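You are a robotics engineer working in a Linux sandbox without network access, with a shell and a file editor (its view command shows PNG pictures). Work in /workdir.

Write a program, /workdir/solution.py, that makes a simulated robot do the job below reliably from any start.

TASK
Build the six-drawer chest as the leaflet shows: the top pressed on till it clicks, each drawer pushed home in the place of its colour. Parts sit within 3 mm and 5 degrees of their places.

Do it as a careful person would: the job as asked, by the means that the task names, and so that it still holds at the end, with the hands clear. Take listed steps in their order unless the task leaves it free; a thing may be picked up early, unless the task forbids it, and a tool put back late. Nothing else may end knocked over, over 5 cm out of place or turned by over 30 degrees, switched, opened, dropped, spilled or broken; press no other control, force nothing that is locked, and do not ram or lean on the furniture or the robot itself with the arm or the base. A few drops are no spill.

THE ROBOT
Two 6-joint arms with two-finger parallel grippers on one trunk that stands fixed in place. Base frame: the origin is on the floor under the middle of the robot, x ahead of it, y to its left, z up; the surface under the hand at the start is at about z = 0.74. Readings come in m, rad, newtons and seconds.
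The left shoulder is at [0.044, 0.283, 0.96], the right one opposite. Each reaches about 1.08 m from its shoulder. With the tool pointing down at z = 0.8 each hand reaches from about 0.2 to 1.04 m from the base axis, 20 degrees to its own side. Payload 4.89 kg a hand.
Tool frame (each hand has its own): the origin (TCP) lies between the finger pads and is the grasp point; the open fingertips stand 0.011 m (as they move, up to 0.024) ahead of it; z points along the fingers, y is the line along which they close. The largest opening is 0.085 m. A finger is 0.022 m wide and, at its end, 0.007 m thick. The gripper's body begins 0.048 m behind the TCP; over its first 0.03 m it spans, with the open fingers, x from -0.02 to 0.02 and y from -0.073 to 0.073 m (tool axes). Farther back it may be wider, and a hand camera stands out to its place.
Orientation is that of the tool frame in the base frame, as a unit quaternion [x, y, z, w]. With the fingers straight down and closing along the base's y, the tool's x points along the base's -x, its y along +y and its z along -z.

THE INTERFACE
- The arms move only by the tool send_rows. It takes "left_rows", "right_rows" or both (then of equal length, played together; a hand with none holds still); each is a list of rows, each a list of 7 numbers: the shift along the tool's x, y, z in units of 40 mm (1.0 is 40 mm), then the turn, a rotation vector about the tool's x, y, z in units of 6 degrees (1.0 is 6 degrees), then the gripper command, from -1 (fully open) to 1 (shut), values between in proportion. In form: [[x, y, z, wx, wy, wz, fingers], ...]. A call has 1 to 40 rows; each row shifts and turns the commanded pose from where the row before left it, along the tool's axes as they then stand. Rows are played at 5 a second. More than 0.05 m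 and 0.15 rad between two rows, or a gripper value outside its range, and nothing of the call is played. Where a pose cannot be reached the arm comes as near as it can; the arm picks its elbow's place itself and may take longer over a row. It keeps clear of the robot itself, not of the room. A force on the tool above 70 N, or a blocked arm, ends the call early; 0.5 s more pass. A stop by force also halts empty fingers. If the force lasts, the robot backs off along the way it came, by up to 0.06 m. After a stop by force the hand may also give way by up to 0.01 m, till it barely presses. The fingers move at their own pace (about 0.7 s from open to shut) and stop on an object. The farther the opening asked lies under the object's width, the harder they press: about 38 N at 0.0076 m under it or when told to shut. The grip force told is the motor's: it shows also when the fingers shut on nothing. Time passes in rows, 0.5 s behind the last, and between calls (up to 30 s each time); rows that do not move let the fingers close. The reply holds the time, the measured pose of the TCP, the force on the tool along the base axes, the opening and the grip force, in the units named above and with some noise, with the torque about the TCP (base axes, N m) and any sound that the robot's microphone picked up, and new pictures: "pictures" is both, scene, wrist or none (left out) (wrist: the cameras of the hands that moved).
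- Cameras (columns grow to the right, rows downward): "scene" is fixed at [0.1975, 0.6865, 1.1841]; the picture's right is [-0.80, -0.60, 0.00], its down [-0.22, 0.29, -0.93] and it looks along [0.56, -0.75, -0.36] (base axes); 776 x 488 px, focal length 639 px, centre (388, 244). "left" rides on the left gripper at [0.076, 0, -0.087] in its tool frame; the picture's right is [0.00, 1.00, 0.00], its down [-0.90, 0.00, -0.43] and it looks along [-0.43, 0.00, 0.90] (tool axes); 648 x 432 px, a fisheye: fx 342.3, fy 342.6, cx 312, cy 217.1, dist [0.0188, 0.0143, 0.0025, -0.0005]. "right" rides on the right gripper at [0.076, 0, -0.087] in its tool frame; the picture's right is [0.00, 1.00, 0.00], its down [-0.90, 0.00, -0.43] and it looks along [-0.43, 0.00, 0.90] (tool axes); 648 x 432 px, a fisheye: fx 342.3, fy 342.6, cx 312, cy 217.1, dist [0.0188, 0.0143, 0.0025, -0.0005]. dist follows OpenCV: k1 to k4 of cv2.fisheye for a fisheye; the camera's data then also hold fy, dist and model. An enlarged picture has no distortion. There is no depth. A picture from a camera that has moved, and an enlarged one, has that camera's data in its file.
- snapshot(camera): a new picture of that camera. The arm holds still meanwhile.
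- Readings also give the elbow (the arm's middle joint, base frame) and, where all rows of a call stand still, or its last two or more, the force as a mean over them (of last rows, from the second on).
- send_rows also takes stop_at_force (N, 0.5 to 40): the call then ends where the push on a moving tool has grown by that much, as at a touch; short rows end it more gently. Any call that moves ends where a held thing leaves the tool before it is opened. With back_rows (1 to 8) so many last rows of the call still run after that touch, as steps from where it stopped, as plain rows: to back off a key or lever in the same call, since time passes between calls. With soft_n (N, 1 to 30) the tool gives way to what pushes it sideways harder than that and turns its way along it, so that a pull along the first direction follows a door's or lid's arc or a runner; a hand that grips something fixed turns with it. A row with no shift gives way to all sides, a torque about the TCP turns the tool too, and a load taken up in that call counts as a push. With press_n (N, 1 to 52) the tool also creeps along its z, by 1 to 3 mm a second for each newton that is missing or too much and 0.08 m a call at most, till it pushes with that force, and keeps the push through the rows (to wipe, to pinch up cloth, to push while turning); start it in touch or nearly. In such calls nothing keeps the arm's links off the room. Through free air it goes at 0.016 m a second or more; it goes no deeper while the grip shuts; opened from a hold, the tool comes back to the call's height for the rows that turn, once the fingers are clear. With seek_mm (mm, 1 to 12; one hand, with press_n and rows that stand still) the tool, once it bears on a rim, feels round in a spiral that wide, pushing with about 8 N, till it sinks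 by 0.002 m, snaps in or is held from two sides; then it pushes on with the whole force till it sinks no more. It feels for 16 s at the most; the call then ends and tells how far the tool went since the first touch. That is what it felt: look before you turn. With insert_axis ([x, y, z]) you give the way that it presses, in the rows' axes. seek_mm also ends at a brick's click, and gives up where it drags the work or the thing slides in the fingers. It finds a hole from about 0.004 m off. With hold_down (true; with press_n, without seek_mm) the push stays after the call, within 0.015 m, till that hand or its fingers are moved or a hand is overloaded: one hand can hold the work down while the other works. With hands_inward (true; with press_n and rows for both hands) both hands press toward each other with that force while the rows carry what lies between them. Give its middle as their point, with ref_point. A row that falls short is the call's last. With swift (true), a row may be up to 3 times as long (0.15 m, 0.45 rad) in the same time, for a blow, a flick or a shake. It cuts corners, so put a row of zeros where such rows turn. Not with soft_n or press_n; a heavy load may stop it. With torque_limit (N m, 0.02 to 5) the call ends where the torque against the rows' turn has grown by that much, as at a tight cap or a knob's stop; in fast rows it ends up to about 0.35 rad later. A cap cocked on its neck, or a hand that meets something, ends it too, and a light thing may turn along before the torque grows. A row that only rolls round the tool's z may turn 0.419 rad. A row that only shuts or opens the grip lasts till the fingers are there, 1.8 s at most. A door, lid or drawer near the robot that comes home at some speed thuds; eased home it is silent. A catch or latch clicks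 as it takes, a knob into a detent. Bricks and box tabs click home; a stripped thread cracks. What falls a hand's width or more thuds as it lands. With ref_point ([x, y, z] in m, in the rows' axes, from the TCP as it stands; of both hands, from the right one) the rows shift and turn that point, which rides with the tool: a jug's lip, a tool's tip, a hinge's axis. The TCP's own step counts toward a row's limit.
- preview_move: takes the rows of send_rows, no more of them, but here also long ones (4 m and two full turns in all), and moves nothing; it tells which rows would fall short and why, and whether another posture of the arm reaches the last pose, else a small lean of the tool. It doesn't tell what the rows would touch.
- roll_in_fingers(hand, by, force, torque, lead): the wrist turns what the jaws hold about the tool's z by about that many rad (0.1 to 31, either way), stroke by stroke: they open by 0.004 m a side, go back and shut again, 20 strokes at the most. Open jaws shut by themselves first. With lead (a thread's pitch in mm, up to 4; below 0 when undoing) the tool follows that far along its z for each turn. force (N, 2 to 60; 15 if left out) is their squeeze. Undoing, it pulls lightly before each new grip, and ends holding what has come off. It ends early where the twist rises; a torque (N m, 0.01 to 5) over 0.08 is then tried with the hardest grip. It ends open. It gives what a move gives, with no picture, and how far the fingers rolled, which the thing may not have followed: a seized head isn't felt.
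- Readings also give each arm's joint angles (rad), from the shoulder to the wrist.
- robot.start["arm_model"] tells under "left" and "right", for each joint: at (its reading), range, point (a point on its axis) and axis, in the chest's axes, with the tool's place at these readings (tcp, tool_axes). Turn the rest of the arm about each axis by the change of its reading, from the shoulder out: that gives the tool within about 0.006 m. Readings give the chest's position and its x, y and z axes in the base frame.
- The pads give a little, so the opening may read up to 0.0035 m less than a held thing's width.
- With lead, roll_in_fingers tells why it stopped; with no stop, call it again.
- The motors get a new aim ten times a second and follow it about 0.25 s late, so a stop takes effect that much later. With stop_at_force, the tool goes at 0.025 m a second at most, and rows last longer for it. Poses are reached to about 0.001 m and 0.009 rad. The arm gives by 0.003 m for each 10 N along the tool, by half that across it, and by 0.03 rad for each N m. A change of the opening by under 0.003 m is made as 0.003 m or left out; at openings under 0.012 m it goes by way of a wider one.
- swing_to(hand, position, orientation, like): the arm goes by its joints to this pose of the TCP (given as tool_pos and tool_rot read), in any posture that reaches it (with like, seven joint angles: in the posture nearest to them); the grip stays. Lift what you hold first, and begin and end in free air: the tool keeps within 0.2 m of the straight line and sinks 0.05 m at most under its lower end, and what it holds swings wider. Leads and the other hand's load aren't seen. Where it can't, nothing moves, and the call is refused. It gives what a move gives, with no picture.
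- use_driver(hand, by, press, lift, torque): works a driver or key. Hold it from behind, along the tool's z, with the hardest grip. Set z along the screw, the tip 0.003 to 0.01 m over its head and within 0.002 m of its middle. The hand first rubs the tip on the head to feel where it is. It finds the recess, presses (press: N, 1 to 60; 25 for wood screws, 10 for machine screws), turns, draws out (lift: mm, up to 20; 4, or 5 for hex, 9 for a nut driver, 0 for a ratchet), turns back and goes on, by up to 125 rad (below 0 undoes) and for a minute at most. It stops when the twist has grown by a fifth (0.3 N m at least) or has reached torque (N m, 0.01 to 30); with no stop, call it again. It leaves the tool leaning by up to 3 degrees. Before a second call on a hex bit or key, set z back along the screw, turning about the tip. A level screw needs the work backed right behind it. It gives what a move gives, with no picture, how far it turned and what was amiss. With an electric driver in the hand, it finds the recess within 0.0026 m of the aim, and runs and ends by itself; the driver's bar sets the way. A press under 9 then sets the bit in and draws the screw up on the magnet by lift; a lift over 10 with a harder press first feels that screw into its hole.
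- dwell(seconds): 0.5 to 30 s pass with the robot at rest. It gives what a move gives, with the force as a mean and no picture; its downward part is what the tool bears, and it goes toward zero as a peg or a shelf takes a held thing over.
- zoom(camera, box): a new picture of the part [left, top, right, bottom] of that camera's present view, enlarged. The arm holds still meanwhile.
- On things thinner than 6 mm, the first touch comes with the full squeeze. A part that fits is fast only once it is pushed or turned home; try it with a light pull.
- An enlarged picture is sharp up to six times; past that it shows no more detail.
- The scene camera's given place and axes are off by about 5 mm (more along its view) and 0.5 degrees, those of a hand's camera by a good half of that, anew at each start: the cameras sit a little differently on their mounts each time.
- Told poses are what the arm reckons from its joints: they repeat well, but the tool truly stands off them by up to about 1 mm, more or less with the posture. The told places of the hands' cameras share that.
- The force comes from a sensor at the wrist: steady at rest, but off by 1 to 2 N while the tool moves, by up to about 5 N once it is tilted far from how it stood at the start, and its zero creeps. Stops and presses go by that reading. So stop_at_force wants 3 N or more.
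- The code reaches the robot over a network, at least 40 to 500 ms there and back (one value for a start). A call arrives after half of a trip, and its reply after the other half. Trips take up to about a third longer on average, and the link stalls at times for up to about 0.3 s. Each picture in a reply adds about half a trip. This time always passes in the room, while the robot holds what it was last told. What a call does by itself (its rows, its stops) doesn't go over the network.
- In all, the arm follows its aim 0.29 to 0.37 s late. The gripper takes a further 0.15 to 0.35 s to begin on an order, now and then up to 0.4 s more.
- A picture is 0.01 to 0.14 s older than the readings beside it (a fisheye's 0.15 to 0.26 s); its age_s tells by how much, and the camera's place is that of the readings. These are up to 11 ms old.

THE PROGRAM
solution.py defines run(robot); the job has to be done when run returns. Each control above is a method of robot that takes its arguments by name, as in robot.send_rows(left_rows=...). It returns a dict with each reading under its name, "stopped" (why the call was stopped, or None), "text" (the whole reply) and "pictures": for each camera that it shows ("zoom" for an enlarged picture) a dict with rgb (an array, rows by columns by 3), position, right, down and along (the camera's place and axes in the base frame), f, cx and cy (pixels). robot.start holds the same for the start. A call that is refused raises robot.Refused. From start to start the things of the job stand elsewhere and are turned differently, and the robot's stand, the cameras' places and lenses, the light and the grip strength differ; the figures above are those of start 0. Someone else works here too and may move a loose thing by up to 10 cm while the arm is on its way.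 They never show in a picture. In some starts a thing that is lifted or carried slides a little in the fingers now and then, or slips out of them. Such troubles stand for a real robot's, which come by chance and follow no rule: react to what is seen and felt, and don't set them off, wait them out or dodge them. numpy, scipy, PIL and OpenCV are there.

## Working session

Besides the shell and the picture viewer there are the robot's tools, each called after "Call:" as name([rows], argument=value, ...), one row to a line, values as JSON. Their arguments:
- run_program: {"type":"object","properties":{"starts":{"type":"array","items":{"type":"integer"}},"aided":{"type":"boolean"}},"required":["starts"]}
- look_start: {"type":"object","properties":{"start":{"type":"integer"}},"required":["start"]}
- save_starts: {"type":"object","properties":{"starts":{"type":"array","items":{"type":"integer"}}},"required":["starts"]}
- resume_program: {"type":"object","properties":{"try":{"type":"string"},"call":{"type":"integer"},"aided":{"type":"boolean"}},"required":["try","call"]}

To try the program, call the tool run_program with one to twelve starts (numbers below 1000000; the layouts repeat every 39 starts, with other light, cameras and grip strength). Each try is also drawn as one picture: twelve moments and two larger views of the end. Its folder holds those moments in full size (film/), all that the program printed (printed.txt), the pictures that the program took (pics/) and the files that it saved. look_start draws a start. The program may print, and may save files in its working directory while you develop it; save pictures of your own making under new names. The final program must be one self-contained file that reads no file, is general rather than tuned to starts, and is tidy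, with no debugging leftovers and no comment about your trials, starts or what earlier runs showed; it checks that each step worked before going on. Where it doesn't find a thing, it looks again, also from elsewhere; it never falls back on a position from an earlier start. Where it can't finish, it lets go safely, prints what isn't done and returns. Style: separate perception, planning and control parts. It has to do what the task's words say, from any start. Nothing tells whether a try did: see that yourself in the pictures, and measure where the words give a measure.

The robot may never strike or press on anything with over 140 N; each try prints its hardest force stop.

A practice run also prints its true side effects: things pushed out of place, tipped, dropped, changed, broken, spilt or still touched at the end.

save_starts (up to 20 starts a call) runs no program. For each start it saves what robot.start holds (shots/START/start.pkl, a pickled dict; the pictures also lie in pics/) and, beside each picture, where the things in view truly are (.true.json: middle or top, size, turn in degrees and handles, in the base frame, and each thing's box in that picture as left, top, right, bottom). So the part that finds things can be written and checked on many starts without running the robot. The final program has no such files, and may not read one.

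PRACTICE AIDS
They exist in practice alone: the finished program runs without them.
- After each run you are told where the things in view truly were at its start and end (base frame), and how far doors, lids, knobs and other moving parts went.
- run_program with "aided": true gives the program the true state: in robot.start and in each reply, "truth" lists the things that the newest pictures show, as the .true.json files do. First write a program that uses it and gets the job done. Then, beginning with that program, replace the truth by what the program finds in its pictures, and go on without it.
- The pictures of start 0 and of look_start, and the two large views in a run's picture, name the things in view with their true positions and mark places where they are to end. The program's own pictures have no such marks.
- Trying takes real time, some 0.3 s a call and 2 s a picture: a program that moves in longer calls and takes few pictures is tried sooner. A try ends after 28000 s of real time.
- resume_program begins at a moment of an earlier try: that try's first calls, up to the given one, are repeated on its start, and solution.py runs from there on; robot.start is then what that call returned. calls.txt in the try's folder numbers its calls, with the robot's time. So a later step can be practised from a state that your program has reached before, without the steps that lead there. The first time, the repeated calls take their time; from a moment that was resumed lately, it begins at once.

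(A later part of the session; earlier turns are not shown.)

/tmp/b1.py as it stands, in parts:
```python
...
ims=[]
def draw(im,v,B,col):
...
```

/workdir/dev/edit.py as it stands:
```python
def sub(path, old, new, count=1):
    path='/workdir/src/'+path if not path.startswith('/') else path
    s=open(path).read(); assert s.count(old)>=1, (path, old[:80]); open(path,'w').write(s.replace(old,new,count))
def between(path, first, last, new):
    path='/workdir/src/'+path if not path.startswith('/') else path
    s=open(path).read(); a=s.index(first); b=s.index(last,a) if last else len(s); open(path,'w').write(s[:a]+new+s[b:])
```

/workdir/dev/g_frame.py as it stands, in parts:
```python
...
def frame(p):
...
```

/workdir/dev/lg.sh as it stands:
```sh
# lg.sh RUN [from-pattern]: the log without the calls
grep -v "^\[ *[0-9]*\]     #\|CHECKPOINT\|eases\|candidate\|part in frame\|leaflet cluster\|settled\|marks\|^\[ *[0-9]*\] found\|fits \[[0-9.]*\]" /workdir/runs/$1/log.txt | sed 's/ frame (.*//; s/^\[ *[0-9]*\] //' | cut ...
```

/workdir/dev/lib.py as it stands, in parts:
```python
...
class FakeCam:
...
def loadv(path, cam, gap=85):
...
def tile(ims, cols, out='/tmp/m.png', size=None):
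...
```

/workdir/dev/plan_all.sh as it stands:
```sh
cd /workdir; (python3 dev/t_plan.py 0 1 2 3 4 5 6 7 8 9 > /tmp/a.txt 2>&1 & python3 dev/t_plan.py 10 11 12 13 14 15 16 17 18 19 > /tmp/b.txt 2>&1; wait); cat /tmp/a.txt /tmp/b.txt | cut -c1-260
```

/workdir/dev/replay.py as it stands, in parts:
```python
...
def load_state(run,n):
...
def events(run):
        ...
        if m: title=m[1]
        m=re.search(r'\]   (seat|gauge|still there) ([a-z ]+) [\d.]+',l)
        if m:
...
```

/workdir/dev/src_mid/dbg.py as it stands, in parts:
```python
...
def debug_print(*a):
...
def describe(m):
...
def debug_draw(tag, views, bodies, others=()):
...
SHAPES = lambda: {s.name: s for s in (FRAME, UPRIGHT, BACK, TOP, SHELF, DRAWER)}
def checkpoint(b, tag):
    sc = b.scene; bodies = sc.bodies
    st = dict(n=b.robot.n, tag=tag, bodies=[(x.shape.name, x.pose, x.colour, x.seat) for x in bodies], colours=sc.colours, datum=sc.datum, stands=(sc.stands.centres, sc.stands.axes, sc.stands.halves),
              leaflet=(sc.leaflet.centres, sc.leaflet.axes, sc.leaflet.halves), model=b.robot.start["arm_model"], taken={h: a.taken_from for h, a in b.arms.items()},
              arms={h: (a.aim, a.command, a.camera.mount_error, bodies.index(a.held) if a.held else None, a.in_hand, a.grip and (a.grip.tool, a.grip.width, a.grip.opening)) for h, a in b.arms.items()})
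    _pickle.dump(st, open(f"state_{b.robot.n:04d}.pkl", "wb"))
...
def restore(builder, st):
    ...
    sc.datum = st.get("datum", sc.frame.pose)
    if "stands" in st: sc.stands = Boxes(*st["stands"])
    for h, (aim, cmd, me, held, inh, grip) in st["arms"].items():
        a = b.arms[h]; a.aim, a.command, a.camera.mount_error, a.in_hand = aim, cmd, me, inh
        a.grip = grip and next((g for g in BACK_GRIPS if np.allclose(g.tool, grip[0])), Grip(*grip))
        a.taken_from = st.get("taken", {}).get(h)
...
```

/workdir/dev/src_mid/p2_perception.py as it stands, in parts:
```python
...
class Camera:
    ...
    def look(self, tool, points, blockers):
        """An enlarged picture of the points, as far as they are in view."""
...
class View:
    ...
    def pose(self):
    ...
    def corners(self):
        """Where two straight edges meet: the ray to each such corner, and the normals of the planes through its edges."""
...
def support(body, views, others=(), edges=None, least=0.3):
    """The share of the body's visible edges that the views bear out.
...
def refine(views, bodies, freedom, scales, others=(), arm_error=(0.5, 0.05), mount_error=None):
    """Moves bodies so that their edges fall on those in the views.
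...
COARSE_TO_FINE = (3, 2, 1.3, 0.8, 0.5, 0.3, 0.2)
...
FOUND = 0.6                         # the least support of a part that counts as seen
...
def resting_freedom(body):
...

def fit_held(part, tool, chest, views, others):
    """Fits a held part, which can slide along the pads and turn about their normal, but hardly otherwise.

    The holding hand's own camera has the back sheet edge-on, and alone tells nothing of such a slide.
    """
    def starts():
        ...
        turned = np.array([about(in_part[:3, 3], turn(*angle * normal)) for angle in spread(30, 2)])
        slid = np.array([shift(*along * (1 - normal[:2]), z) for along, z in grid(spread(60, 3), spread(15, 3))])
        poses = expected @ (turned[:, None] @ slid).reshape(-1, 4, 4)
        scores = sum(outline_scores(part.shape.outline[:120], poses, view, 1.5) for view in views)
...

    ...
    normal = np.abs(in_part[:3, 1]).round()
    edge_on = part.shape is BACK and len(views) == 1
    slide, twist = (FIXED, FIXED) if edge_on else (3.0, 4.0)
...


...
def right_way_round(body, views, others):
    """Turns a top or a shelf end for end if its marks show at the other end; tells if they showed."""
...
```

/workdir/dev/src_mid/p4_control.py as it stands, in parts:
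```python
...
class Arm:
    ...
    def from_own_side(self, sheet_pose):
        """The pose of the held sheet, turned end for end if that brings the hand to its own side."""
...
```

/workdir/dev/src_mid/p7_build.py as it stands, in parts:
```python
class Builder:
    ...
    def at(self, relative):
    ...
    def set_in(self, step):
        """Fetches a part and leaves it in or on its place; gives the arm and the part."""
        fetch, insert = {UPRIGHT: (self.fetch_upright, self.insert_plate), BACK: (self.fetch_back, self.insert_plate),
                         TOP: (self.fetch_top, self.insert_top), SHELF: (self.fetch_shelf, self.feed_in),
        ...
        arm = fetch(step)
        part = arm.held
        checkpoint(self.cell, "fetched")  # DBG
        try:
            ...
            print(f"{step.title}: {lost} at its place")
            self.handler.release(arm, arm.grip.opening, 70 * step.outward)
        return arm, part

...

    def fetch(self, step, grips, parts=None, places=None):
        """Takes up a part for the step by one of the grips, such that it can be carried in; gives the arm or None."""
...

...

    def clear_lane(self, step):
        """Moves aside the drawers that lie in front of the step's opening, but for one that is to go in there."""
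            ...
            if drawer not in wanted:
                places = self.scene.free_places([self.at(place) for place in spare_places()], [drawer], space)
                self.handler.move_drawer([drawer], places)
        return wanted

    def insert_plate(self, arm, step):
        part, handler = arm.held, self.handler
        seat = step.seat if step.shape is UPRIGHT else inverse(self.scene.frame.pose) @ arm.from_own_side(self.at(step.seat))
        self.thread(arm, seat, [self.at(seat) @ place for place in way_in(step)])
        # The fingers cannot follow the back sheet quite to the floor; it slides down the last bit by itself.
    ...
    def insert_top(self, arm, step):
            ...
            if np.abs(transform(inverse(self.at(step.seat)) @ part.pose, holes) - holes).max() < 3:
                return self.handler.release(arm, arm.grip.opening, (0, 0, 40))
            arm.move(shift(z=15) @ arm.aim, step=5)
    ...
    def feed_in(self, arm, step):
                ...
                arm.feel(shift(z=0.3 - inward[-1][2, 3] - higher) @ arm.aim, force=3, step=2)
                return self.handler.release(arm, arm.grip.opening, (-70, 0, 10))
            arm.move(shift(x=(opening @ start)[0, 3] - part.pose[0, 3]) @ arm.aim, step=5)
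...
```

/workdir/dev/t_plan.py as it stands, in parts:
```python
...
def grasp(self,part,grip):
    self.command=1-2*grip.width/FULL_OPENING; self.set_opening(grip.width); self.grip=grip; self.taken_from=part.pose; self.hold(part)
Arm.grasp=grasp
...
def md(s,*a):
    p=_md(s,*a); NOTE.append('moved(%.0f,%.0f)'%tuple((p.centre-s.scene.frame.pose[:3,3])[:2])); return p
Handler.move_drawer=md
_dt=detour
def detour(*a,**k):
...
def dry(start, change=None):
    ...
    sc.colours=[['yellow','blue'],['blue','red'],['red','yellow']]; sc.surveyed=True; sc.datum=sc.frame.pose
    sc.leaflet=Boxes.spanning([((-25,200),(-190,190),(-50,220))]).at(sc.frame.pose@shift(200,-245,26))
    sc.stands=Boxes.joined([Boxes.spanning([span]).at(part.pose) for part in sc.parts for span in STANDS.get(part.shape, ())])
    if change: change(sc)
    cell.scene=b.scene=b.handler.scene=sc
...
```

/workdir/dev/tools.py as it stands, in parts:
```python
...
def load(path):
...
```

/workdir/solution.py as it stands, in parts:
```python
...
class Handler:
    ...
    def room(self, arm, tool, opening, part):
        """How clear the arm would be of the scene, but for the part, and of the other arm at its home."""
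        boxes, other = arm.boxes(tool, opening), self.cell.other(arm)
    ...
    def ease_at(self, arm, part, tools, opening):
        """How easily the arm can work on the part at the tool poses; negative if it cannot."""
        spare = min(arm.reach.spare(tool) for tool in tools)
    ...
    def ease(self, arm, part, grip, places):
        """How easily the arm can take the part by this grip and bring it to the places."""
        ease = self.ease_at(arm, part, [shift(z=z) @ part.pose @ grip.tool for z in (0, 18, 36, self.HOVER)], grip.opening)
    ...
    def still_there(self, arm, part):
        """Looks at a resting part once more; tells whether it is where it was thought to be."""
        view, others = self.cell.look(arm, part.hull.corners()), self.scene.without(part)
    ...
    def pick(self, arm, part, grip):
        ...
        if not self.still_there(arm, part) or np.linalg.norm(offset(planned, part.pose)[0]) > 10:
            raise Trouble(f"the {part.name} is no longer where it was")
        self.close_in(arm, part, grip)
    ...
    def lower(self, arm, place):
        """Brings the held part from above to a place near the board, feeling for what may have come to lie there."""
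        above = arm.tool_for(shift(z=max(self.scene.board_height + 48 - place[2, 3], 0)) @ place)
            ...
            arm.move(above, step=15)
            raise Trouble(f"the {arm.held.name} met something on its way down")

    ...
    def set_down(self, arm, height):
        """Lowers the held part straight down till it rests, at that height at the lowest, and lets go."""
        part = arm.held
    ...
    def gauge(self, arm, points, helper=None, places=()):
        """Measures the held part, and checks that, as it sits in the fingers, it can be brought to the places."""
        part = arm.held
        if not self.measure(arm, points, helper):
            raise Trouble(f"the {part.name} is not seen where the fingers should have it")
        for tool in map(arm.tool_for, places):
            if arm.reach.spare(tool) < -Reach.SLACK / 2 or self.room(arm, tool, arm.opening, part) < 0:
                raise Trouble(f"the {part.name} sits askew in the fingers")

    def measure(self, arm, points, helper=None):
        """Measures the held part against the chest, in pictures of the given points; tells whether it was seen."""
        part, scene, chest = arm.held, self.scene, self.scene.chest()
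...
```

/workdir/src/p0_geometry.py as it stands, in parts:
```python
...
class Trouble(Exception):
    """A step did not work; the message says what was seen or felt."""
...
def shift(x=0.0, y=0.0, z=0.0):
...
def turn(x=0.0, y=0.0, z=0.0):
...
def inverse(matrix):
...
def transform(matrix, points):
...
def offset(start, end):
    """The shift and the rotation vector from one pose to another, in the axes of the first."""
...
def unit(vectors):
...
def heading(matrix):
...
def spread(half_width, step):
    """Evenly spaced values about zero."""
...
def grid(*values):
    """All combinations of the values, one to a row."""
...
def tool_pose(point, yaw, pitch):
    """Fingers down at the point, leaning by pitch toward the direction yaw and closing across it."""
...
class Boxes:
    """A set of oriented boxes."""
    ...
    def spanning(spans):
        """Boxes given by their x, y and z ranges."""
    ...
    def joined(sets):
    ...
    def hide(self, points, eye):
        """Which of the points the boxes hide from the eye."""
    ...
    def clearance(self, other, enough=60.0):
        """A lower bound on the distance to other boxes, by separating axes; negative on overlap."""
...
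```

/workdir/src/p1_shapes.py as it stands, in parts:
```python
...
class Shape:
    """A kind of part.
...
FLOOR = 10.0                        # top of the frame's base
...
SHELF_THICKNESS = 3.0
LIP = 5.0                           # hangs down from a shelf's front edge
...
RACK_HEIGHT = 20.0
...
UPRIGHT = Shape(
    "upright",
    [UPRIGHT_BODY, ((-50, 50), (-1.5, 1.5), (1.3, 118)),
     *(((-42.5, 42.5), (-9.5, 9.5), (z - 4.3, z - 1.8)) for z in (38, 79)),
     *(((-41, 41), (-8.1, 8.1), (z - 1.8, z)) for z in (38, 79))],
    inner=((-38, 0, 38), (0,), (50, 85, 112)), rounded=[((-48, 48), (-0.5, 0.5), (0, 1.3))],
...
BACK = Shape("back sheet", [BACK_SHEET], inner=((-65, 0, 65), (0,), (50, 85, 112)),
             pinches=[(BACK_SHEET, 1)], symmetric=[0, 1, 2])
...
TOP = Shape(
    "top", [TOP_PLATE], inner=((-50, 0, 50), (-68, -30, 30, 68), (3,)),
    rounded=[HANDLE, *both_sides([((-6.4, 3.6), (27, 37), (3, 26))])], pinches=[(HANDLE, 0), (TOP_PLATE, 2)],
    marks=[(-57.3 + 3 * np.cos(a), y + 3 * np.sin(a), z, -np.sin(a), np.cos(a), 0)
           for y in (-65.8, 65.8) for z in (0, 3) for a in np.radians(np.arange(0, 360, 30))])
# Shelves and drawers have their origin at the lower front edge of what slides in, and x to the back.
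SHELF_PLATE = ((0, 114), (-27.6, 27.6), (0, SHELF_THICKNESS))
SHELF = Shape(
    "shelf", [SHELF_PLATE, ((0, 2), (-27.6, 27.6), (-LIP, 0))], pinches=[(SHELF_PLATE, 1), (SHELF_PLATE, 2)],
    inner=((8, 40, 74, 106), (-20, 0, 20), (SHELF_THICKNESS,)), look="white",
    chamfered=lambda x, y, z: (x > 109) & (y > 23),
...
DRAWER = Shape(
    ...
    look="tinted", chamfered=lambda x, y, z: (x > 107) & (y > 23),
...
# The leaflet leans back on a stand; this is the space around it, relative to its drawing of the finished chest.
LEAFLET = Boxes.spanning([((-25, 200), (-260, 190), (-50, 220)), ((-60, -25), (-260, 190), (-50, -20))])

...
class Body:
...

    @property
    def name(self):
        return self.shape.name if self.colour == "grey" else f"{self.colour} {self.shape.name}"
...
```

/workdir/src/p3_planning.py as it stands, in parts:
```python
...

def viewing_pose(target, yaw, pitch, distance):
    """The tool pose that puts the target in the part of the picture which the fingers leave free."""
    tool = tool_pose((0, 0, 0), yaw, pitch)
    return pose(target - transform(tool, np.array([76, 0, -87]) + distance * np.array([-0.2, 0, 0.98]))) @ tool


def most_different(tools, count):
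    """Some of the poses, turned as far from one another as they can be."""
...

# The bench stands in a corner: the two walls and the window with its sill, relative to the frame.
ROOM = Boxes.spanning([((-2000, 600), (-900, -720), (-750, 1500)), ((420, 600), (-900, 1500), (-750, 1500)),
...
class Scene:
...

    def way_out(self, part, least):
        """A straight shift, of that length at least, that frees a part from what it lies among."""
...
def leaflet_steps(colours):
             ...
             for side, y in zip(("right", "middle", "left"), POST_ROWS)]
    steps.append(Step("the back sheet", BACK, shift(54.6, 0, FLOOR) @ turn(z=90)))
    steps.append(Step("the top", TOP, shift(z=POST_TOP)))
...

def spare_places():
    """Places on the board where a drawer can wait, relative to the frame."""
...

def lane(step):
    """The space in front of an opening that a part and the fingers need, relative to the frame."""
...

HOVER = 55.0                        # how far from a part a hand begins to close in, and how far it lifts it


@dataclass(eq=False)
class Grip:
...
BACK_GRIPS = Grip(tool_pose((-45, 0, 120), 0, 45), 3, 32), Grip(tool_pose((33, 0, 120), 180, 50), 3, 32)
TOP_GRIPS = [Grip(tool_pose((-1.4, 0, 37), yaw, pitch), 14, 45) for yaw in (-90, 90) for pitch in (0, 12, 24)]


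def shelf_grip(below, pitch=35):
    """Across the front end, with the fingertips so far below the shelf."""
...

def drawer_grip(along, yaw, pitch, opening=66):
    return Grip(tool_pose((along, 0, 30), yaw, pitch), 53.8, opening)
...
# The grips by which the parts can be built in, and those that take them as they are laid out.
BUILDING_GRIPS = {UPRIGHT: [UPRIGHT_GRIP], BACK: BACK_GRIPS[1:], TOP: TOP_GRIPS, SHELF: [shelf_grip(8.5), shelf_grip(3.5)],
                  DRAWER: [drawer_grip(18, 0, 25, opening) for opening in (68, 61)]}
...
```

```bash
cd /workdir; cat > src/p6_handle.py <<'EOF'
class Handler:
    """Takes parts up, measures them in the fingers, passes them from hand to hand and puts them down.

    A hold is a pair of an arm and a grip.
    """

    def __init__(self, cell):
        self.cell, self.scene = cell, cell.scene
        self.tried = set()          # grips that have had their turn on a fallen part

    def room(self, arm, tool, opening, part):
        """How clear the arm would be of the scene, but for the part, and of the other arm at its home."""
        boxes, other = arm.boxes(tool, opening), self.cell.other(arm)
        return min(boxes.clearance(self.scene.obstacles(part)), boxes.clearance(self.scene.walls) - 14,
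                   boxes.clearance(other.boxes(self.cell.home(other))) - 35)

    def ease_at(self, arm, part, tools, opening):
        """How easily the arm can work on the part at the tool poses; negative if it cannot."""
        ease = min(6, *(arm.reach.spare(tool) / 8 for tool in tools))
        for tool in tools:
            if ease > 0:
                ease = min(ease, self.room(arm, tool, opening, part) - 1)
        return ease

    def ease(self, arm, part, grip, places):
        """How easily the arm can take the part by this grip and bring it to the places."""
        ease = self.ease_at(arm, part, [part.pose @ tool for tool in grip.approach(0, 18, 36, HOVER)], grip.opening)
        if ease > 0 and self.room(arm, part.pose @ grip.tool, grip.width, part) < 0:
            return -1.0
        return min(ease, self.ease_at(arm, part, [place @ grip.tool for place in places], grip.width + 10)) if ease > 0 else ease

    def easiest(self, parts, grips, places):
        """The arm, part and grip that suit best, or None; of equals, the nearest part and the arm on its side."""
        def merit(arm, part, grip):
            distance = np.linalg.norm(offset(self.scene.frame.pose, part.pose)[0])
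            liking = 1 + 0.02 * (arm is self.cell.nearer_arm(part.centre)) - distance / 5000
            return liking * self.ease(arm, part, grip, [lifted[part], *places])

        lifted = {part: self.scene.lifted_free(part) for part in parts}
        ways = list(itertools.product(self.cell.arms.values(), parts, grips))
        merits = [merit(*way) for way in ways]
        debug_print("  eases", np.round(merits, 1).tolist() if len(merits) < 20 else max(merits))  # DBG
        return ways[np.argmax(merits)] if ways and max(merits) > 0 else None

    def goals(self, part, grips, places):
        """The holds that can bring the part to the places; each maps to its grip and the half turn that it allows for."""
        return {(arm, grip.turned(symmetry)): (grip, symmetry)
                for symmetry, grip, arm in itertools.product(part.shape.symmetries, grips, self.cell.arms.values())
                if self.ease_at(arm, part, [place @ grip.tool for place in places], grip.width + 10) > 0}

    def meeting(self, part, *holds):
        """A pose of the part over the board, as low as may be, where two holds can have it at once; else None."""
        def clear(place):
            tools = [[place @ tool for tool in grip.approach(0, HOVER)] for _, grip in holds]
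            if any(arm.reach.spare(tool) < 15 for (arm, _), pair in zip(holds, tools) for tool in pair):
                return False
            links = [Boxes.joined(map(arm.reach.boxes, pair)) for (arm, _), pair in zip(holds, tools)]
            hands = [grip.swept.at(place) for _, grip in holds]
            return (Boxes.joined([*links, *hands, part.shape.hull.at(place)]).clearance(self.scene.obstacles(part), 25) > 20
                    and all(links[i].clearance(Boxes.joined([links[1 - i], hands[1 - i]]), 35) > 30 for i in (0, 1)))

        (left, left_grip), (right, right_grip) = sorted(holds, key=lambda hold: -hold[0].side)
        if left is right or left_grip.swept.clearance(right_grip.swept, 15) < 12:
            return None
        x = self.scene.frame.pose[0, 3] - 160
        places = (shift(x, 0, self.scene.board_height + height) @ rotation @ pose(-part.shape.centre)
                  for rotation in meeting_turns(left_grip, right_grip) for height in (130, 180, 230))
        return next(filter(clear, places), None)

    def relay(self, part, firsts, goals):
        """The shortest chain of holds that passes the part from one of the firsts to one of the goals; else None."""
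        chains = [[goal] for goal in goals]
        for _ in range(3):
            for first, chain in itertools.product(firsts, chains):
                if self.meeting(part, first, chain[0]) is not None:
                    return [first, *chain]
            longer = ([(self.cell.other(chain[0][0]), grip), *chain] for grip in all_grips(part.shape)[::5] for chain in chains[:6])
            chains = list(itertools.islice((chain for chain in longer if self.meeting(part, *chain[:2]) is not None), 40))
        return None

    def take(self, parts, grips, places):
        """Takes up one of the parts by one of the grips, such that it can be brought to the places; gives the arm or None."""
        way = self.easiest(parts, grips, places)
        if way:
            self.pick(*way)
        return way and way[0]

    def take_and_pass(self, parts, grips, places):
        """The same, where a part has to be taken some other way first and passed from hand to hand."""
        for least_ease, part in itertools.product((2, 0), parts):
            goals, lifted = self.goals(part, grips, places), self.scene.lifted_free(part)
            firsts = ((arm, grip) for grip in all_grips(part.shape) for arm in self.cell.arms.values()
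                      if grip not in self.tried and self.ease(arm, part, grip, [lifted]) > least_ease)
            chain = goals and self.relay(part, list(itertools.islice(firsts, 40)), goals)
            if chain:
                debug_print("  chain", [(arm.hand, describe(grip.tool), grip.width) for arm, grip in chain])  # DBG
                arm, grip = chain[0]
                if not self.scene.rests_level(part):
                    self.tried.add(grip)
                self.pick(arm, part, grip)
                return self.pass_on(arm, goals)
        return None

    def move_drawer(self, drawers, places):
        """Puts one of the drawers at the first of the places that a hand can bring it to; gives it, or None."""
        across, by_wall = drawer_grips()
        for take, grips in ((self.take, across), (self.take, by_wall), (self.take_and_pass, across[::5])):
            by_relay = take == self.take_and_pass
            able = drawers if by_relay else [drawer for drawer in drawers if self.easiest([drawer], grips, [])]
            for place in places[:3 if by_relay else None] if able else ():
                arm = take(able, grips, [place, shift(z=HOVER) @ place])
                if arm:
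                    drawer = arm.held
                    self.put_down(arm, place)
                    return drawer
        return None

    def still_there(self, arm, part):
        """Looks at a resting part once more; tells whether it is where it was thought to be."""
        view, others = self.cell.look(arm, part.hull.corners()), self.scene.without(part)
        seen = Body(part.shape, part.pose)
        refine([view], [seen], resting_freedom(seen), COARSE_TO_FINE, others)
        rating = support(seen, [view], others, least=0.1)
        debug_print("  still there", part.name, round(rating, 2), describe(inverse(part.pose) @ seen.pose))  # DBG
        debug_draw("there " + part.name, [view], [seen], others)  # DBG
        if rating >= FOUND:
            if len(part.shape.marks):
                right_way_round(seen, [view], others)
            part.pose = seen.pose
        return rating >= FOUND

    def close_in(self, arm, part, grip):
        """From a little way off, goes in and grips the part."""
        outside, goal = (part.pose @ tool for tool in grip.approach(HOVER, 0))
        arm.move(outside)
        met = arm.feel(goal, force=6, step=5)
        if met or not arm.grasp(part, grip):
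            arm.move(outside, step=15)
            raise Trouble(f"the {arm.hand} hand {'met something on its way to' if met else 'did not close on'} the {part.name}")

    def pick(self, arm, part, grip):
        """Grips a part and lifts it; one that has fallen is drawn out by feel."""
        cell, planned, level = self.cell, part.pose, self.scene.rests_level(part)
        cell.park(cell.other(arm))
        arm.set_opening(grip.opening)
        cell.travel(arm, part.pose @ grip.approach(HOVER)[0])
        if level and not (self.still_there(arm, part) and np.linalg.norm(offset(planned, part.pose)[0]) < 10):
            raise Trouble(f"the {part.name} is no longer where it was")
        lift = self.scene.lifted_free(part) @ inverse(part.pose)
        self.close_in(arm, part, grip)
        if level:
            arm.move(lift @ arm.aim, step=12)
        elif arm.feel(lift @ arm.aim, force=10, step=5):
            self.release(arm)
            raise Trouble(f"the {part.name} is caught where it lies")
        if not self.measure(arm, part.hull.corners()) and level:
            raise Trouble(f"the {part.name} is not seen in the fingers")

    def release(self, arm, opening=None, away=None):
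        """Lets go and backs off, by default just as the hand closed in."""
        away = HOVER * arm.held.pose[:3, :3] @ arm.grip.outward if away is None else away
        arm.let_go(opening or arm.grip.opening)
        arm.move(pose(away) @ arm.aim, step=15)

    def pass_on(self, arm, goals):
        """Passes the held part from hand to hand till one of the goals has it; gives that arm."""
        part = arm.held
        for _ in range(4):
            arm = self.hand_over(arm, goals)
            if (arm, arm.grip) in goals:
                arm.grip, symmetry = goals[arm, arm.grip]
                part.pose = part.pose @ symmetry
                arm.hold(part)
                return arm
        raise Trouble(f"the {part.name} does not come into a grip that suits")

    def hand_over(self, giver, goals):
        """Holds the part out, measures it there, and lets the other hand take it on its way to the goals; gives that arm."""
        def hold_out():
            chain = self.relay(part, [(giver, giver.present_grip())], goals)
            if not chain:
                raise Trouble(f"the other hand cannot take the {part.name} as it sits in the fingers")
            debug_print("  hold out", [(arm.hand, describe(grip.tool), grip.width) for arm, grip in chain], describe(self.meeting(part, *chain[:2])))  # DBG
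            cell.travel(giver, giver.tool_for(self.meeting(part, *chain[:2])))
            return chain[1][1]

        cell, part, taker = self.cell, giver.held, self.cell.other(giver)
        taker.set_opening(hold_out().opening)
        cell.go_to_view(taker, part.centre, 300, *facing_view(part, giver.boxes(), giver.side))
        self.gauge(giver, part.hull.corners(), taker)
        grip = hold_out()
        taker.set_opening(grip.opening)
        cell.travel(taker, part.pose @ grip.approach(HOVER)[0])
        self.close_in(taker, part, grip)
        taker.taken_from = giver.taken_from
        self.release(giver)
        cell.park(giver)
        return taker

    def lower(self, arm, place):
        """Brings the held part from above to a place near the board, feeling for what may have come to lie there."""
        above = arm.tool_for(shift(z=max(self.scene.board_height + 48 - place[2, 3], 0)) @ place)
        self.cell.travel(arm, above)
        if arm.feel(arm.tool_for(place), force=5, step=5):
            arm.move(above, step=15)
            raise Trouble(f"the {arm.held.name} met something on its way down")

    def put_down(self, arm, place):
        part = arm.held
        self.lower(arm, shift(z=RACK_HEIGHT + 6) @ place)
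        self.measure(arm, part.hull.corners())
        arm.settle(shift(z=RACK_HEIGHT + 4) @ place, part.shape.inner[[0, -1]], (1, 0.5, 1.5))
        self.set_down(arm, place[2, 3])
        part.pose = shift(*part.pose[:2, 3], place[2, 3]) @ turn(z=heading(part.pose))

    def set_down(self, arm, height):
        """Lowers the held part straight down till it rests, at that height at the lowest, and lets go."""
        arm.feel(shift(z=height - 1 - arm.held.pose[2, 3]) @ arm.aim, force=4, step=3)
        self.release(arm)

    def put_back(self, arm):
        """Returns the held part to a resting place, by way of the other hand if need be."""
        part = arm.held
        ways_down = [[place, shift(z=HOVER) @ place] for place in self.scene.resting_places(part, arm.taken_from)]
        for places in ways_down:
            if self.ease_at(arm, part, [*map(arm.tool_for, places)], arm.grip.opening) > -0.5:
                return self.put_down(arm, places[0])
        for places in ways_down:
            goals = self.goals(part, FETCHING_GRIPS[part.shape], places)
            if goals:
                return self.put_down(self.pass_on(arm, goals), places[0])
        raise Trouble(f"there is no place to put the {part.name} back")

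    def gauge(self, arm, points, helper=None, places=()):
        """Measures the held part, and checks that, as it sits in the fingers, it can be brought to the places."""
        part = arm.held
        if not self.measure(arm, points, helper):
            raise Trouble(f"the {part.name} is not seen where the fingers should have it")
        for tool in map(arm.tool_for, places):
            if arm.reach.spare(tool) < -Reach.SLACK / 2 or self.room(arm, tool, arm.opening, part) < 0:
                raise Trouble(f"the {part.name} sits askew in the fingers")

    def measure(self, arm, points, helper=None):
        """Measures the held part against the chest, in pictures of the given points; tells whether it was seen."""
        part, scene, chest = arm.held, self.scene, self.scene.chest()
        views = [self.cell.look(each, points) for each in (arm, helper) if each]
        seen = Body(part.shape, part.pose)
        rating = fit_held(seen, arm.tool, arm.grip.outward, chest, views, scene.loose(part))
        debug_print("  gauge", part.name, round(rating, 2), "moved", describe(inverse(part.pose) @ seen.pose), "frame", describe(chest.pose))  # DBG
        debug_print("        part in frame", describe(inverse(chest.pose) @ seen.pose))  # DBG
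        debug_draw("gauge " + part.name, views, [seen, chest], scene.loose(part))  # DBG
        if rating >= FOUND:
            scene.move_frame(chest.pose)
            part.pose = seen.pose
            arm.hold(part)
        return rating >= FOUND
EOF
cat > /tmp/e2.py <<'EOF'
exec(open('/workdir/dev/edit.py').read())
between('p3_planning.py','    def way_out','    @property\n    def walls','''    def lifted_free(self, part):
        """The part's pose at the end of a straight lift that frees it from what it lies among."""
        if not self.rests_level(part):
            obstacles = self.obstacles(part)
            resting = min(part.solid.clearance(obstacles), 0)
            slants = [axis for axis in (*part.pose[:3, :3].T, *-part.pose[:3, :3].T, np.array((-1, 0, 0))) if axis[2] > -0.1]
            for direction in ((0, 0, 1), *(unit(axis + (0, 0, rise)) for rise in (1, 0) for axis in slants)):
                for way in np.outer(range(5, 170, 5), direction):
                    room = part.solid.at(pose(way)).clearance(obstacles, 15)
                    if room < resting - 1.5:
                        break
                    if room > 12 and np.linalg.norm(way) >= HOVER:
                        return pose(way) @ part.pose
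        return shift(z=HOVER) @ part.pose

''')
sub('p3_planning.py','''HOVER = 55.0                        # how far from a part a hand begins to close in, and how far it lifts it


''','')
sub('p3_planning.py','# The bench stands in a corner','HOVER = 55.0                        # how far from a part a hand begins to close in, and how far it lifts it\n\n# The bench stands in a corner')
between('p3_planning.py','def shelf_grip','def drawer_grip(','')
sub('p3_planning.py','''for pitch in (0, 12, 24)]
''','''for pitch in (0, 12, 24)]
# Across the front end, with the fingertips just clear of the board.
SHELF_GRIP = Grip(tool_pose((5, 0, 14.5), 0, 35), 55.2, 68)
''')
sub('p3_planning.py','SHELF: [shelf_grip(8.5), shelf_grip(3.5)]','SHELF: [SHELF_GRIP]')
sub('p3_planning.py','shift(54.6, 0, FLOOR) @ turn(z=90)','shift(54.6, 0, FLOOR) @ turn(z=-90)')
sub('p3_planning.py','def most_different','''def facing_view(part, blockers, side):
    """The yaw and the pitch, as seen from the other side, that show most of a held part's face."""
    def shown(view):
        direction = tool_pose((0, 0, 0), *view)[:3, :3] @ SIGHT
        hidden = blockers.hide(transform(part.pose, part.shape.inner), part.centre - 300 * direction)
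        return round(min(abs(direction @ part.pose[:3, :3] @ part.shape.normal), 0.55) * (1 - hidden.mean()), 1)

    return max(((side * yaw, pitch) for pitch in (40, 10) for yaw in (30, 75, -15)), key=shown)


def most_different''')
sub('p3_planning.py','''def viewing_pose(target, yaw, pitch, distance):
    """The tool pose that puts the target in the part of the picture which the fingers leave free."""
''','''SIGHT = np.array([-0.2, 0, 0.98])   # in the tool's axes, where the fingers leave the hand's camera a free view


def viewing_pose(target, yaw, pitch, distance):
''')
sub('p3_planning.py','distance * np.array([-0.2, 0, 0.98])','distance * SIGHT')
sub('p1_shapes.py','''SHELF_PLATE = ((0, 114), (-27.6, 27.6), (0, SHELF_THICKNESS))
SHELF = Shape(
    "shelf", [SHELF_PLATE, ((0, 2), (-27.6, 27.6), (-LIP, 0))], pinches=[(SHELF_PLATE, 1), (SHELF_PLATE, 2)],
''','''SHELF_PLATE, SHELF_LIP = ((0, 114), (-27.6, 27.6), (0, SHELF_THICKNESS)), ((0, 2), (-27.6, 27.6), (-LIP, 0))
SHELF = Shape(
    "shelf", [SHELF_PLATE, SHELF_LIP], pinches=[(SHELF_PLATE, 1), (SHELF_PLATE, 2), (SHELF_LIP, 0)],
''')
sub('p2_perception.py','''def fit_held(part, tool, chest, views, others):
    """Fits a held part, which can slide along the pads and turn about their normal, but hardly otherwise.

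    The holding hand's own camera has the back sheet edge-on, and alone tells nothing of such a slide.
''','''def fit_held(part, tool, outward, chest, views, others):
    """Fits a held part, which can slide along the pads and turn about their normal, but hardly otherwise.

    The holding hand's own camera has a pinched sheet edge-on, and alone tells nothing of such a slide.
''')
sub('p2_perception.py','''        slid = np.array([shift(*along * (1 - normal[:2]), z) for along, z in grid(spread(60, 3), spread(15, 3))])
''','''        slid = np.array([pose(way) for way in grid(spread(60, 3), spread(15, 3)) @ (np.cross(normal, outward), outward)])
''')
sub('p2_perception.py','edge_on = part.shape is BACK and len(views) == 1','edge_on = len(views) == 1 and part.shape in (BACK, TOP, SHELF) and normal @ part.shape.normal')

between('p7_build.py','        fetch, insert = {UPRIGHT','        part = arm.held\n        checkpoint','''        insert = {TOP: self.insert_top, SHELF: self.feed_in, DRAWER: self.feed_in}.get(step.shape, self.insert_plate)
        arm = self.fetch(step)
''')
sub('p7_build.py','self.handler.release(arm, arm.grip.opening, 70 * step.outward)','self.handler.release(arm, away=70 * step.outward)')
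sub('p7_build.py','self.handler.release(arm, arm.grip.opening, (0, 0, 40))','self.handler.release(arm, away=(0, 0, 40))')
sub('p7_build.py','self.handler.release(arm, arm.grip.opening, (-70, 0, 10))','self.handler.release(arm, away=(-70, 0, 10))')
between('p7_build.py','    def fetch(self','    def clear_lane','''    def fetch(self, step):
        """Takes up a part for the step, one that has fallen first, so that it can be carried in; gives the arm.

        A drawer that no hand can take the right way round is first put down in front of the chest.
        """
        scene, handler = self.scene, self.handler
        parts = [part for part in scene.loose() if step.suits(part)]
        if not parts:
            raise Trouble("the part for it is not to be seen")
        if step.shape in (SHELF, DRAWER):
            parts = self.clear_lane(step) or parts
        grips, places = BUILDING_GRIPS[step.shape], [self.at(step.seat) @ place for place in way_in(step)]
        for level in (False, True):
            group = [part for part in parts if scene.rests_level(part) == level]
            arm = handler.take(group, grips, places)
            if not arm and group and step.shape is DRAWER:
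                drawer = handler.move_drawer(group, scene.free_places([*map(self.at, TURNING_PLACES)], group))
                arm = drawer and handler.take([drawer], grips, places)
            arm = arm or handler.take_and_pass(group, grips, places)
            if arm:
                return arm
        raise Trouble("no hand can take the part where it lies and bring it to its place")

''')
sub('p7_build.py','''                places = self.scene.free_places([self.at(place) for place in spare_places()], [drawer], space)
                self.handler.move_drawer([drawer], places)
''','''                places = self.scene.free_places([*map(self.at, SPARE_PLACES)], [drawer], space)
                if not self.handler.move_drawer([drawer], places):
                    raise Trouble(f"no hand can move the {drawer.name} out of the way")
''')
between('p3_planning.py','def spare_places','def lane','''# Places on the board, relative to the frame, where a drawer can wait, and where it can be taken anew the right way round.
SPARE_PLACES = [shift(x, y) @ turn(z=yaw) @ shift(-52) for yaw in (0, -45, -90)
                for y in (*range(-160, -440, -20), 65, -65) for x in (-160, -110, -60, 0)]
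TURNING_PLACES = [shift(-160, -10) @ turn(z=yaw) @ shift(-52) for yaw in (0, 25, -25, 50, -50)]


''')
sub('p7_build.py','''        part, handler = arm.held, self.handler
        seat = step.seat if step.shape is UPRIGHT else inverse(self.scene.frame.pose) @ arm.from_own_side(self.at(step.seat))
''','''        part, handler, seat = arm.held, self.handler, step.seat
''')
# dev
sub('dbg.py',"stands=(sc.stands.centres, sc.stands.axes, sc.stands.halves),","homes=[(x.shape.name, x.pose, x.colour) for x in sc.homes],")
sub('dbg.py',"(a.grip.tool, a.grip.width, a.grip.opening)","(a.grip.tool, a.grip.width, a.grip.opening, a.grip.outward)")
sub('dbg.py','''    if "stands" in st: sc.stands = Boxes(*st["stands"])
''','''    sc.homes = [Body(SHAPES()[n], p, c) for n, p, c in st["homes"]]
    sc.stands = Boxes.joined(Boxes.spanning(STANDS.get(home.shape, [])).at(home.pose) for home in sc.homes)
''')
sub('dbg.py',"next((g for g in BACK_GRIPS if np.allclose(g.tool, grip[0])), Grip(*grip))","Grip(*grip)")
sub('/workdir/dev/t_plan.py','self.taken_from=part.pose; self.hold(part)','self.taken_from=part.pose; self.hold(part); return True')
sub('/workdir/dev/t_plan.py',"NOTE.append('moved(%.0f,%.0f)'%tuple((p.centre-s.scene.frame.pose[:3,3])[:2])); return p","NOTE.append(p and 'moved(%.0f,%.0f)'%tuple((p.centre-s.scene.frame.pose[:3,3])[:2])); return p")
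between('/workdir/dev/t_plan.py','    sc.leaflet=','    if change','''    sc.leaflet=LEAFLET.at(sc.frame.pose@shift(176,-220,24)); sc.note_homes()
''')
sub('/workdir/dev/t_plan.py','_dt=detour','''_ho=Handler.hand_over
def ho(s,g,goals):
    NOTE.append('%s>'%g.hand[0]); return _ho(s,g,goals)
Handler.hand_over=ho
_dt=detour''')
EOF
python3 /tmp/e2.py; python3 -c "
exec(open('dev/lib.py').read())
p=35; print(fingertip(55)*np.cos(np.radians(p))+11*np.sin(np.radians(p))+3.5-12)
for s in KIT:
    t=time.time(); print(s.name,len(all_grips(s)),time.time()-t)
"; cat /tmp/a.txt /tmp/b.txt
```

```text
14.496732537148652
drawer 830 2.6836633682250977
upright 493 1.7182121276855469
back sheet 473 0.47794342041015625
top 742 1.6177945137023926
shelf 887 2.3386611938476562
0 missing ['shelf', 'shelf', 'shelf'] 530 s
    red drawer fallen (-194.14 -205.80 37.30 | 0.73 3.30 11.71)
    back sheet fallen (-152.88 89.60 12.91 | -50.31 7.54 -89.24)
    upright fallen (2.96 185.34 -0.98 | -16.90 -0.02 0.01)
5 missing [] 715 s
12 missing ['drawer', 'drawer'] 527 s
    shelf level (-201.34 48.64 5.64 | -0.00 -0.00 8.92)
    back sheet fallen (2.88 347.30 20.67 | 89.62 -15.35 0.00)
    yellow drawer fallen (-163.32 -99.13 26.06 | -53.66 1.13 -11.42)
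    top fallen (192.49 -382.00 43.63 | -179.31 65.33 168.10)
    upright fallen (-19.31 91.78 87.98 | -165.07 71.83 74.98)
    upright fallen (16.12 44.63 95.49 | 46.04 -13.68 -10.17)
13 missing ['upright', 'upright', 'shelf'] 810 s
```

```bash
cd /workdir; kill -- -$(cat /tmp/bash_jobs.1000/bb12bfe9a84b/pid); export OMP_NUM_THREADS=1; time sh dev/plan_all.sh
```

```text
0 15 ok 771 s 22 ['l>', 'moved(-157,-10)', 'moved(-157,-10)']
1 15 ok 801 s 18 ['l>', 'moved(-157,-10)', 'moved(-157,-10)']
2 15 ok 806 s 18 ['l>', 'moved(-157,-10)', 'moved(-157,-10)', 'moved(-158,-8)']
3 15 ok 758 s 14 ['l>', 'moved(-157,-10)']
4 15 ok 776 s 20 ['l>', 'moved(-157,-10)', 'moved(-157,-10)']
5 15 ok 822 s 21 ['l>', 'detour3', 'moved(-157,-10)', 'moved(-157,-10)', 'moved(-157,-10)']
6 15 ok 790 s 20 ['l>', 'detour2', 'detour4', 'moved(-157,-10)', 'moved(-157,-10)']
7 15 ok 808 s 17 ['l>', 'moved(-157,-10)', 'moved(-157,-10)', 'moved(-157,-10)']
8 15 ok 834 s 16 ['l>', 'moved(-157,-10)', 'moved(-157,-10)', 'moved(-158,-12)', 'moved(-157,-10)']
9 15 ok 783 s 13 ['l>', 'moved(-157,-10)', 'moved(-157,-10)']
10 15 ok 761 s 17 ['l>', 'detour2', 'moved(-157,-10)']
11 15 ok 763 s 13 ['l>', 'moved(-158,-8)']
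12 15 ok 777 s 14 ['l>', 'moved(-157,-10)', 'moved(-157,-10)']
the middle left drawer: the right arm has no free way to [641.  13. 850.]
13 15 FAIL the middle left drawer the right arm has no free way to [641.  13. 850.] ['l>', 'detour2', 'detourNone', 'detourNone'] ['  eases []', '  eases [-41.6, -41.6, 5.6, 5.6]']
14 15 ok 821 s 14 ['l>', 'moved(-157,-10)', 'moved(-157,-10)', 'moved(-157,-10)']
15 15 ok 826 s 13 ['l>', 'moved(-157,-10)', 'moved(-158,-12)', 'moved(-157,-10)']
16 15 ok 791 s 14 ['l>', 'moved(-157,-10)', 'moved(-157,-10)']
17 15 ok 812 s 17 ['l>', 'moved(-157,-10)', 'moved(-157,-10)', 'moved(-157,-10)']
18 15 ok 764 s 15 ['l>', 'detour2', 'moved(-157,-10)']
19 15 ok 842 s 18 ['l>', 'moved(-157,-10)', 'moved(-157,-10)', 'moved(-157,-10)', 'moved(-157,-10)']
real	3m8.999s
user	4m37.613s
sys	0m0.369s
```

```bash
cd /workdir; cat > /tmp/d1.py <<'EOF'
NO_MAIN=1
exec(open('/workdir/dev/t_plan.py').read())
_tr=Cell.travel
def tr(s,arm,goal):
    try: _tr(s,arm,goal)
    except Trouble:
        F=inverse(s.scene.frame.pose); c=s.clearance_for(arm)
        print('start',describe(F@arm.aim),c(arm.aim),arm.reach.spare(arm.aim),'goal',describe(F@goal),c(goal),arm.reach.spare(goal))
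        print(describe(F@arm.held.pose))
        for dz in (0,20,40,80,120,160):
            t=shift(z=dz)@arm.aim; mv=Boxes.joined([arm.boxes(t),arm.held.shape.hull.at(t@arm.in_hand)])
            print(dz,round(c(t),1),round(arm.reach.spare(t)),'leaflet',round(mv.clearance(s.scene.leaflet)),'walls',round(mv.clearance(s.scene.walls)),[ (b.name,round(mv.clearance(b.hull))) for b in s.scene.without(arm.held) if mv.clearance(b.hull)<20])
        raise
Cell.travel=tr
dry(13)
EOF
python3 /tmp/d1.py
```

```text
start (63.03 -414.84 85.00 | -180.00 25.00 -84.00) 11.314902384576442 69.43516538285041 goal (-174.71 32.90 98.37 | -180.00 15.00 -180.00) 19.50000000000003 233.36479384017844
(64.91 -432.74 55.00 | 0.00 0.00 96.00)
0 11.3 69 leaflet 11 walls 35 []
20 11.3 66 leaflet 11 walls 35 []
40 11.3 62 leaflet 11 walls 34 []
80 11.3 53 leaflet 11 walls 30 []
120 14.7 42 leaflet 15 walls 29 []
160 25.1 28 leaflet 25 walls 31 []
the middle left drawer: the right arm has no free way to [641.  13. 850.]
13 15 FAIL the middle left drawer the right arm has no free way to [641.  13. 850.] ['l>', 'detour2', 'detourNone', 'detourNone'] ['  eases []', '  eases [-41.6, -41.6, 5.6, 5.6]']
```

```bash
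cd /workdir; python3 - <<'EOF'
import json
for s in (1,9,13,3,7,11):
    for c in ('scene',):
        for t in json.load(open(f'shots/{s}/pics/000_{c}.true.json'))['things']:
            if not any(k in t['name'] for k in ('drawer','shelf','upright','back','top')): print(s,t)
EOF
```

```text
1 {'name': 'chest kit board', 'centre': [0.805, -0.12, 0.758], 'size': [0.86, 0.34, 0.037], 'yaw': -90.0, 'tilt': 0, 'foot_top_z': [0.74, 0.777], 'box': [121, 207, 466, 483]}
13 {'name': 'chest frame', 'centre': [0.816, -0.02, 0.821], 'size': [0.16, 0.123, 0.138], 'yaw': -90.0, 'tilt': 0, 'foot_top_z': [0.752, 0.89], 'box': [262, 196, 364, 305]}
3 {'name': 'chest kit board', 'centre': [0.805, -0.02, 0.758], 'size': [0.86, 0.34, 0.037], 'yaw': -90.0, 'tilt': 0, 'foot_top_z': [0.74, 0.777], 'box': [159, 240, 577, 419]}
11 {'name': 'chest frame', 'centre': [0.816, -0.12, 0.821], 'size': [0.16, 0.123, 0.138], 'yaw': -90.0, 'tilt': 0, 'foot_top_z': [0.752, 0.89], 'box': [283, 181, 365, 280]}
```

View /workdir/shots/13/pics/000_scene.png

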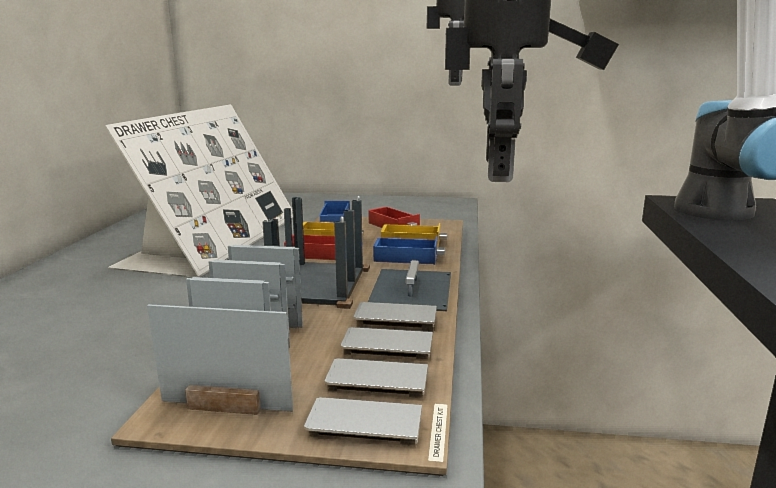

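```bash
cd /workdir; python3 - <<'EOF'
exec(open('/workdir/dev/edit.py').read())
sub('p1_shapes.py','Boxes.spanning([((-25, 200), (-260, 190), (-50, 220)), ((-60, -25), (-260, 190), (-50, -20))])','Boxes.spanning([((-42, 150), (-250, 190), (-70, 250))]).at(turn(y=28))')
EOF
cat > /tmp/b2.py <<'EOF'
exec(open('/tmp/b1.py').read().split('for s in')[0])
for s in (1,3,7,9,11,13):
    run=f'015_start{s}'; k=min(int(f[-8:-4]) for f in glob.glob(f'/workdir/runs/{run}/state_*.pkl'))
    sc,cams,st,bodies=load_state(run,k)
    v=loadv(f'/workdir/shots/{s}/pics/000_scene.png',FakeCam()); im=v.rgb[:,:,::-1].copy()
    L=LEAFLET.at(pose(sc.leaflet.centres[0]-(87.5,0,85))); sc.note_homes()
    draw(im,v,L,(0,0,255)); draw(im,v,sc.stands,(0,255,0)); ims.append(im[40:,:600])
tile(ims,3)
EOF
python3 /tmp/b2.py; python3 dev/t_plan.py 13
```

```text
13 15 ok 769 s 13 ['l>', 'detour2', 'detour5', 'moved(-157,-10)']
```

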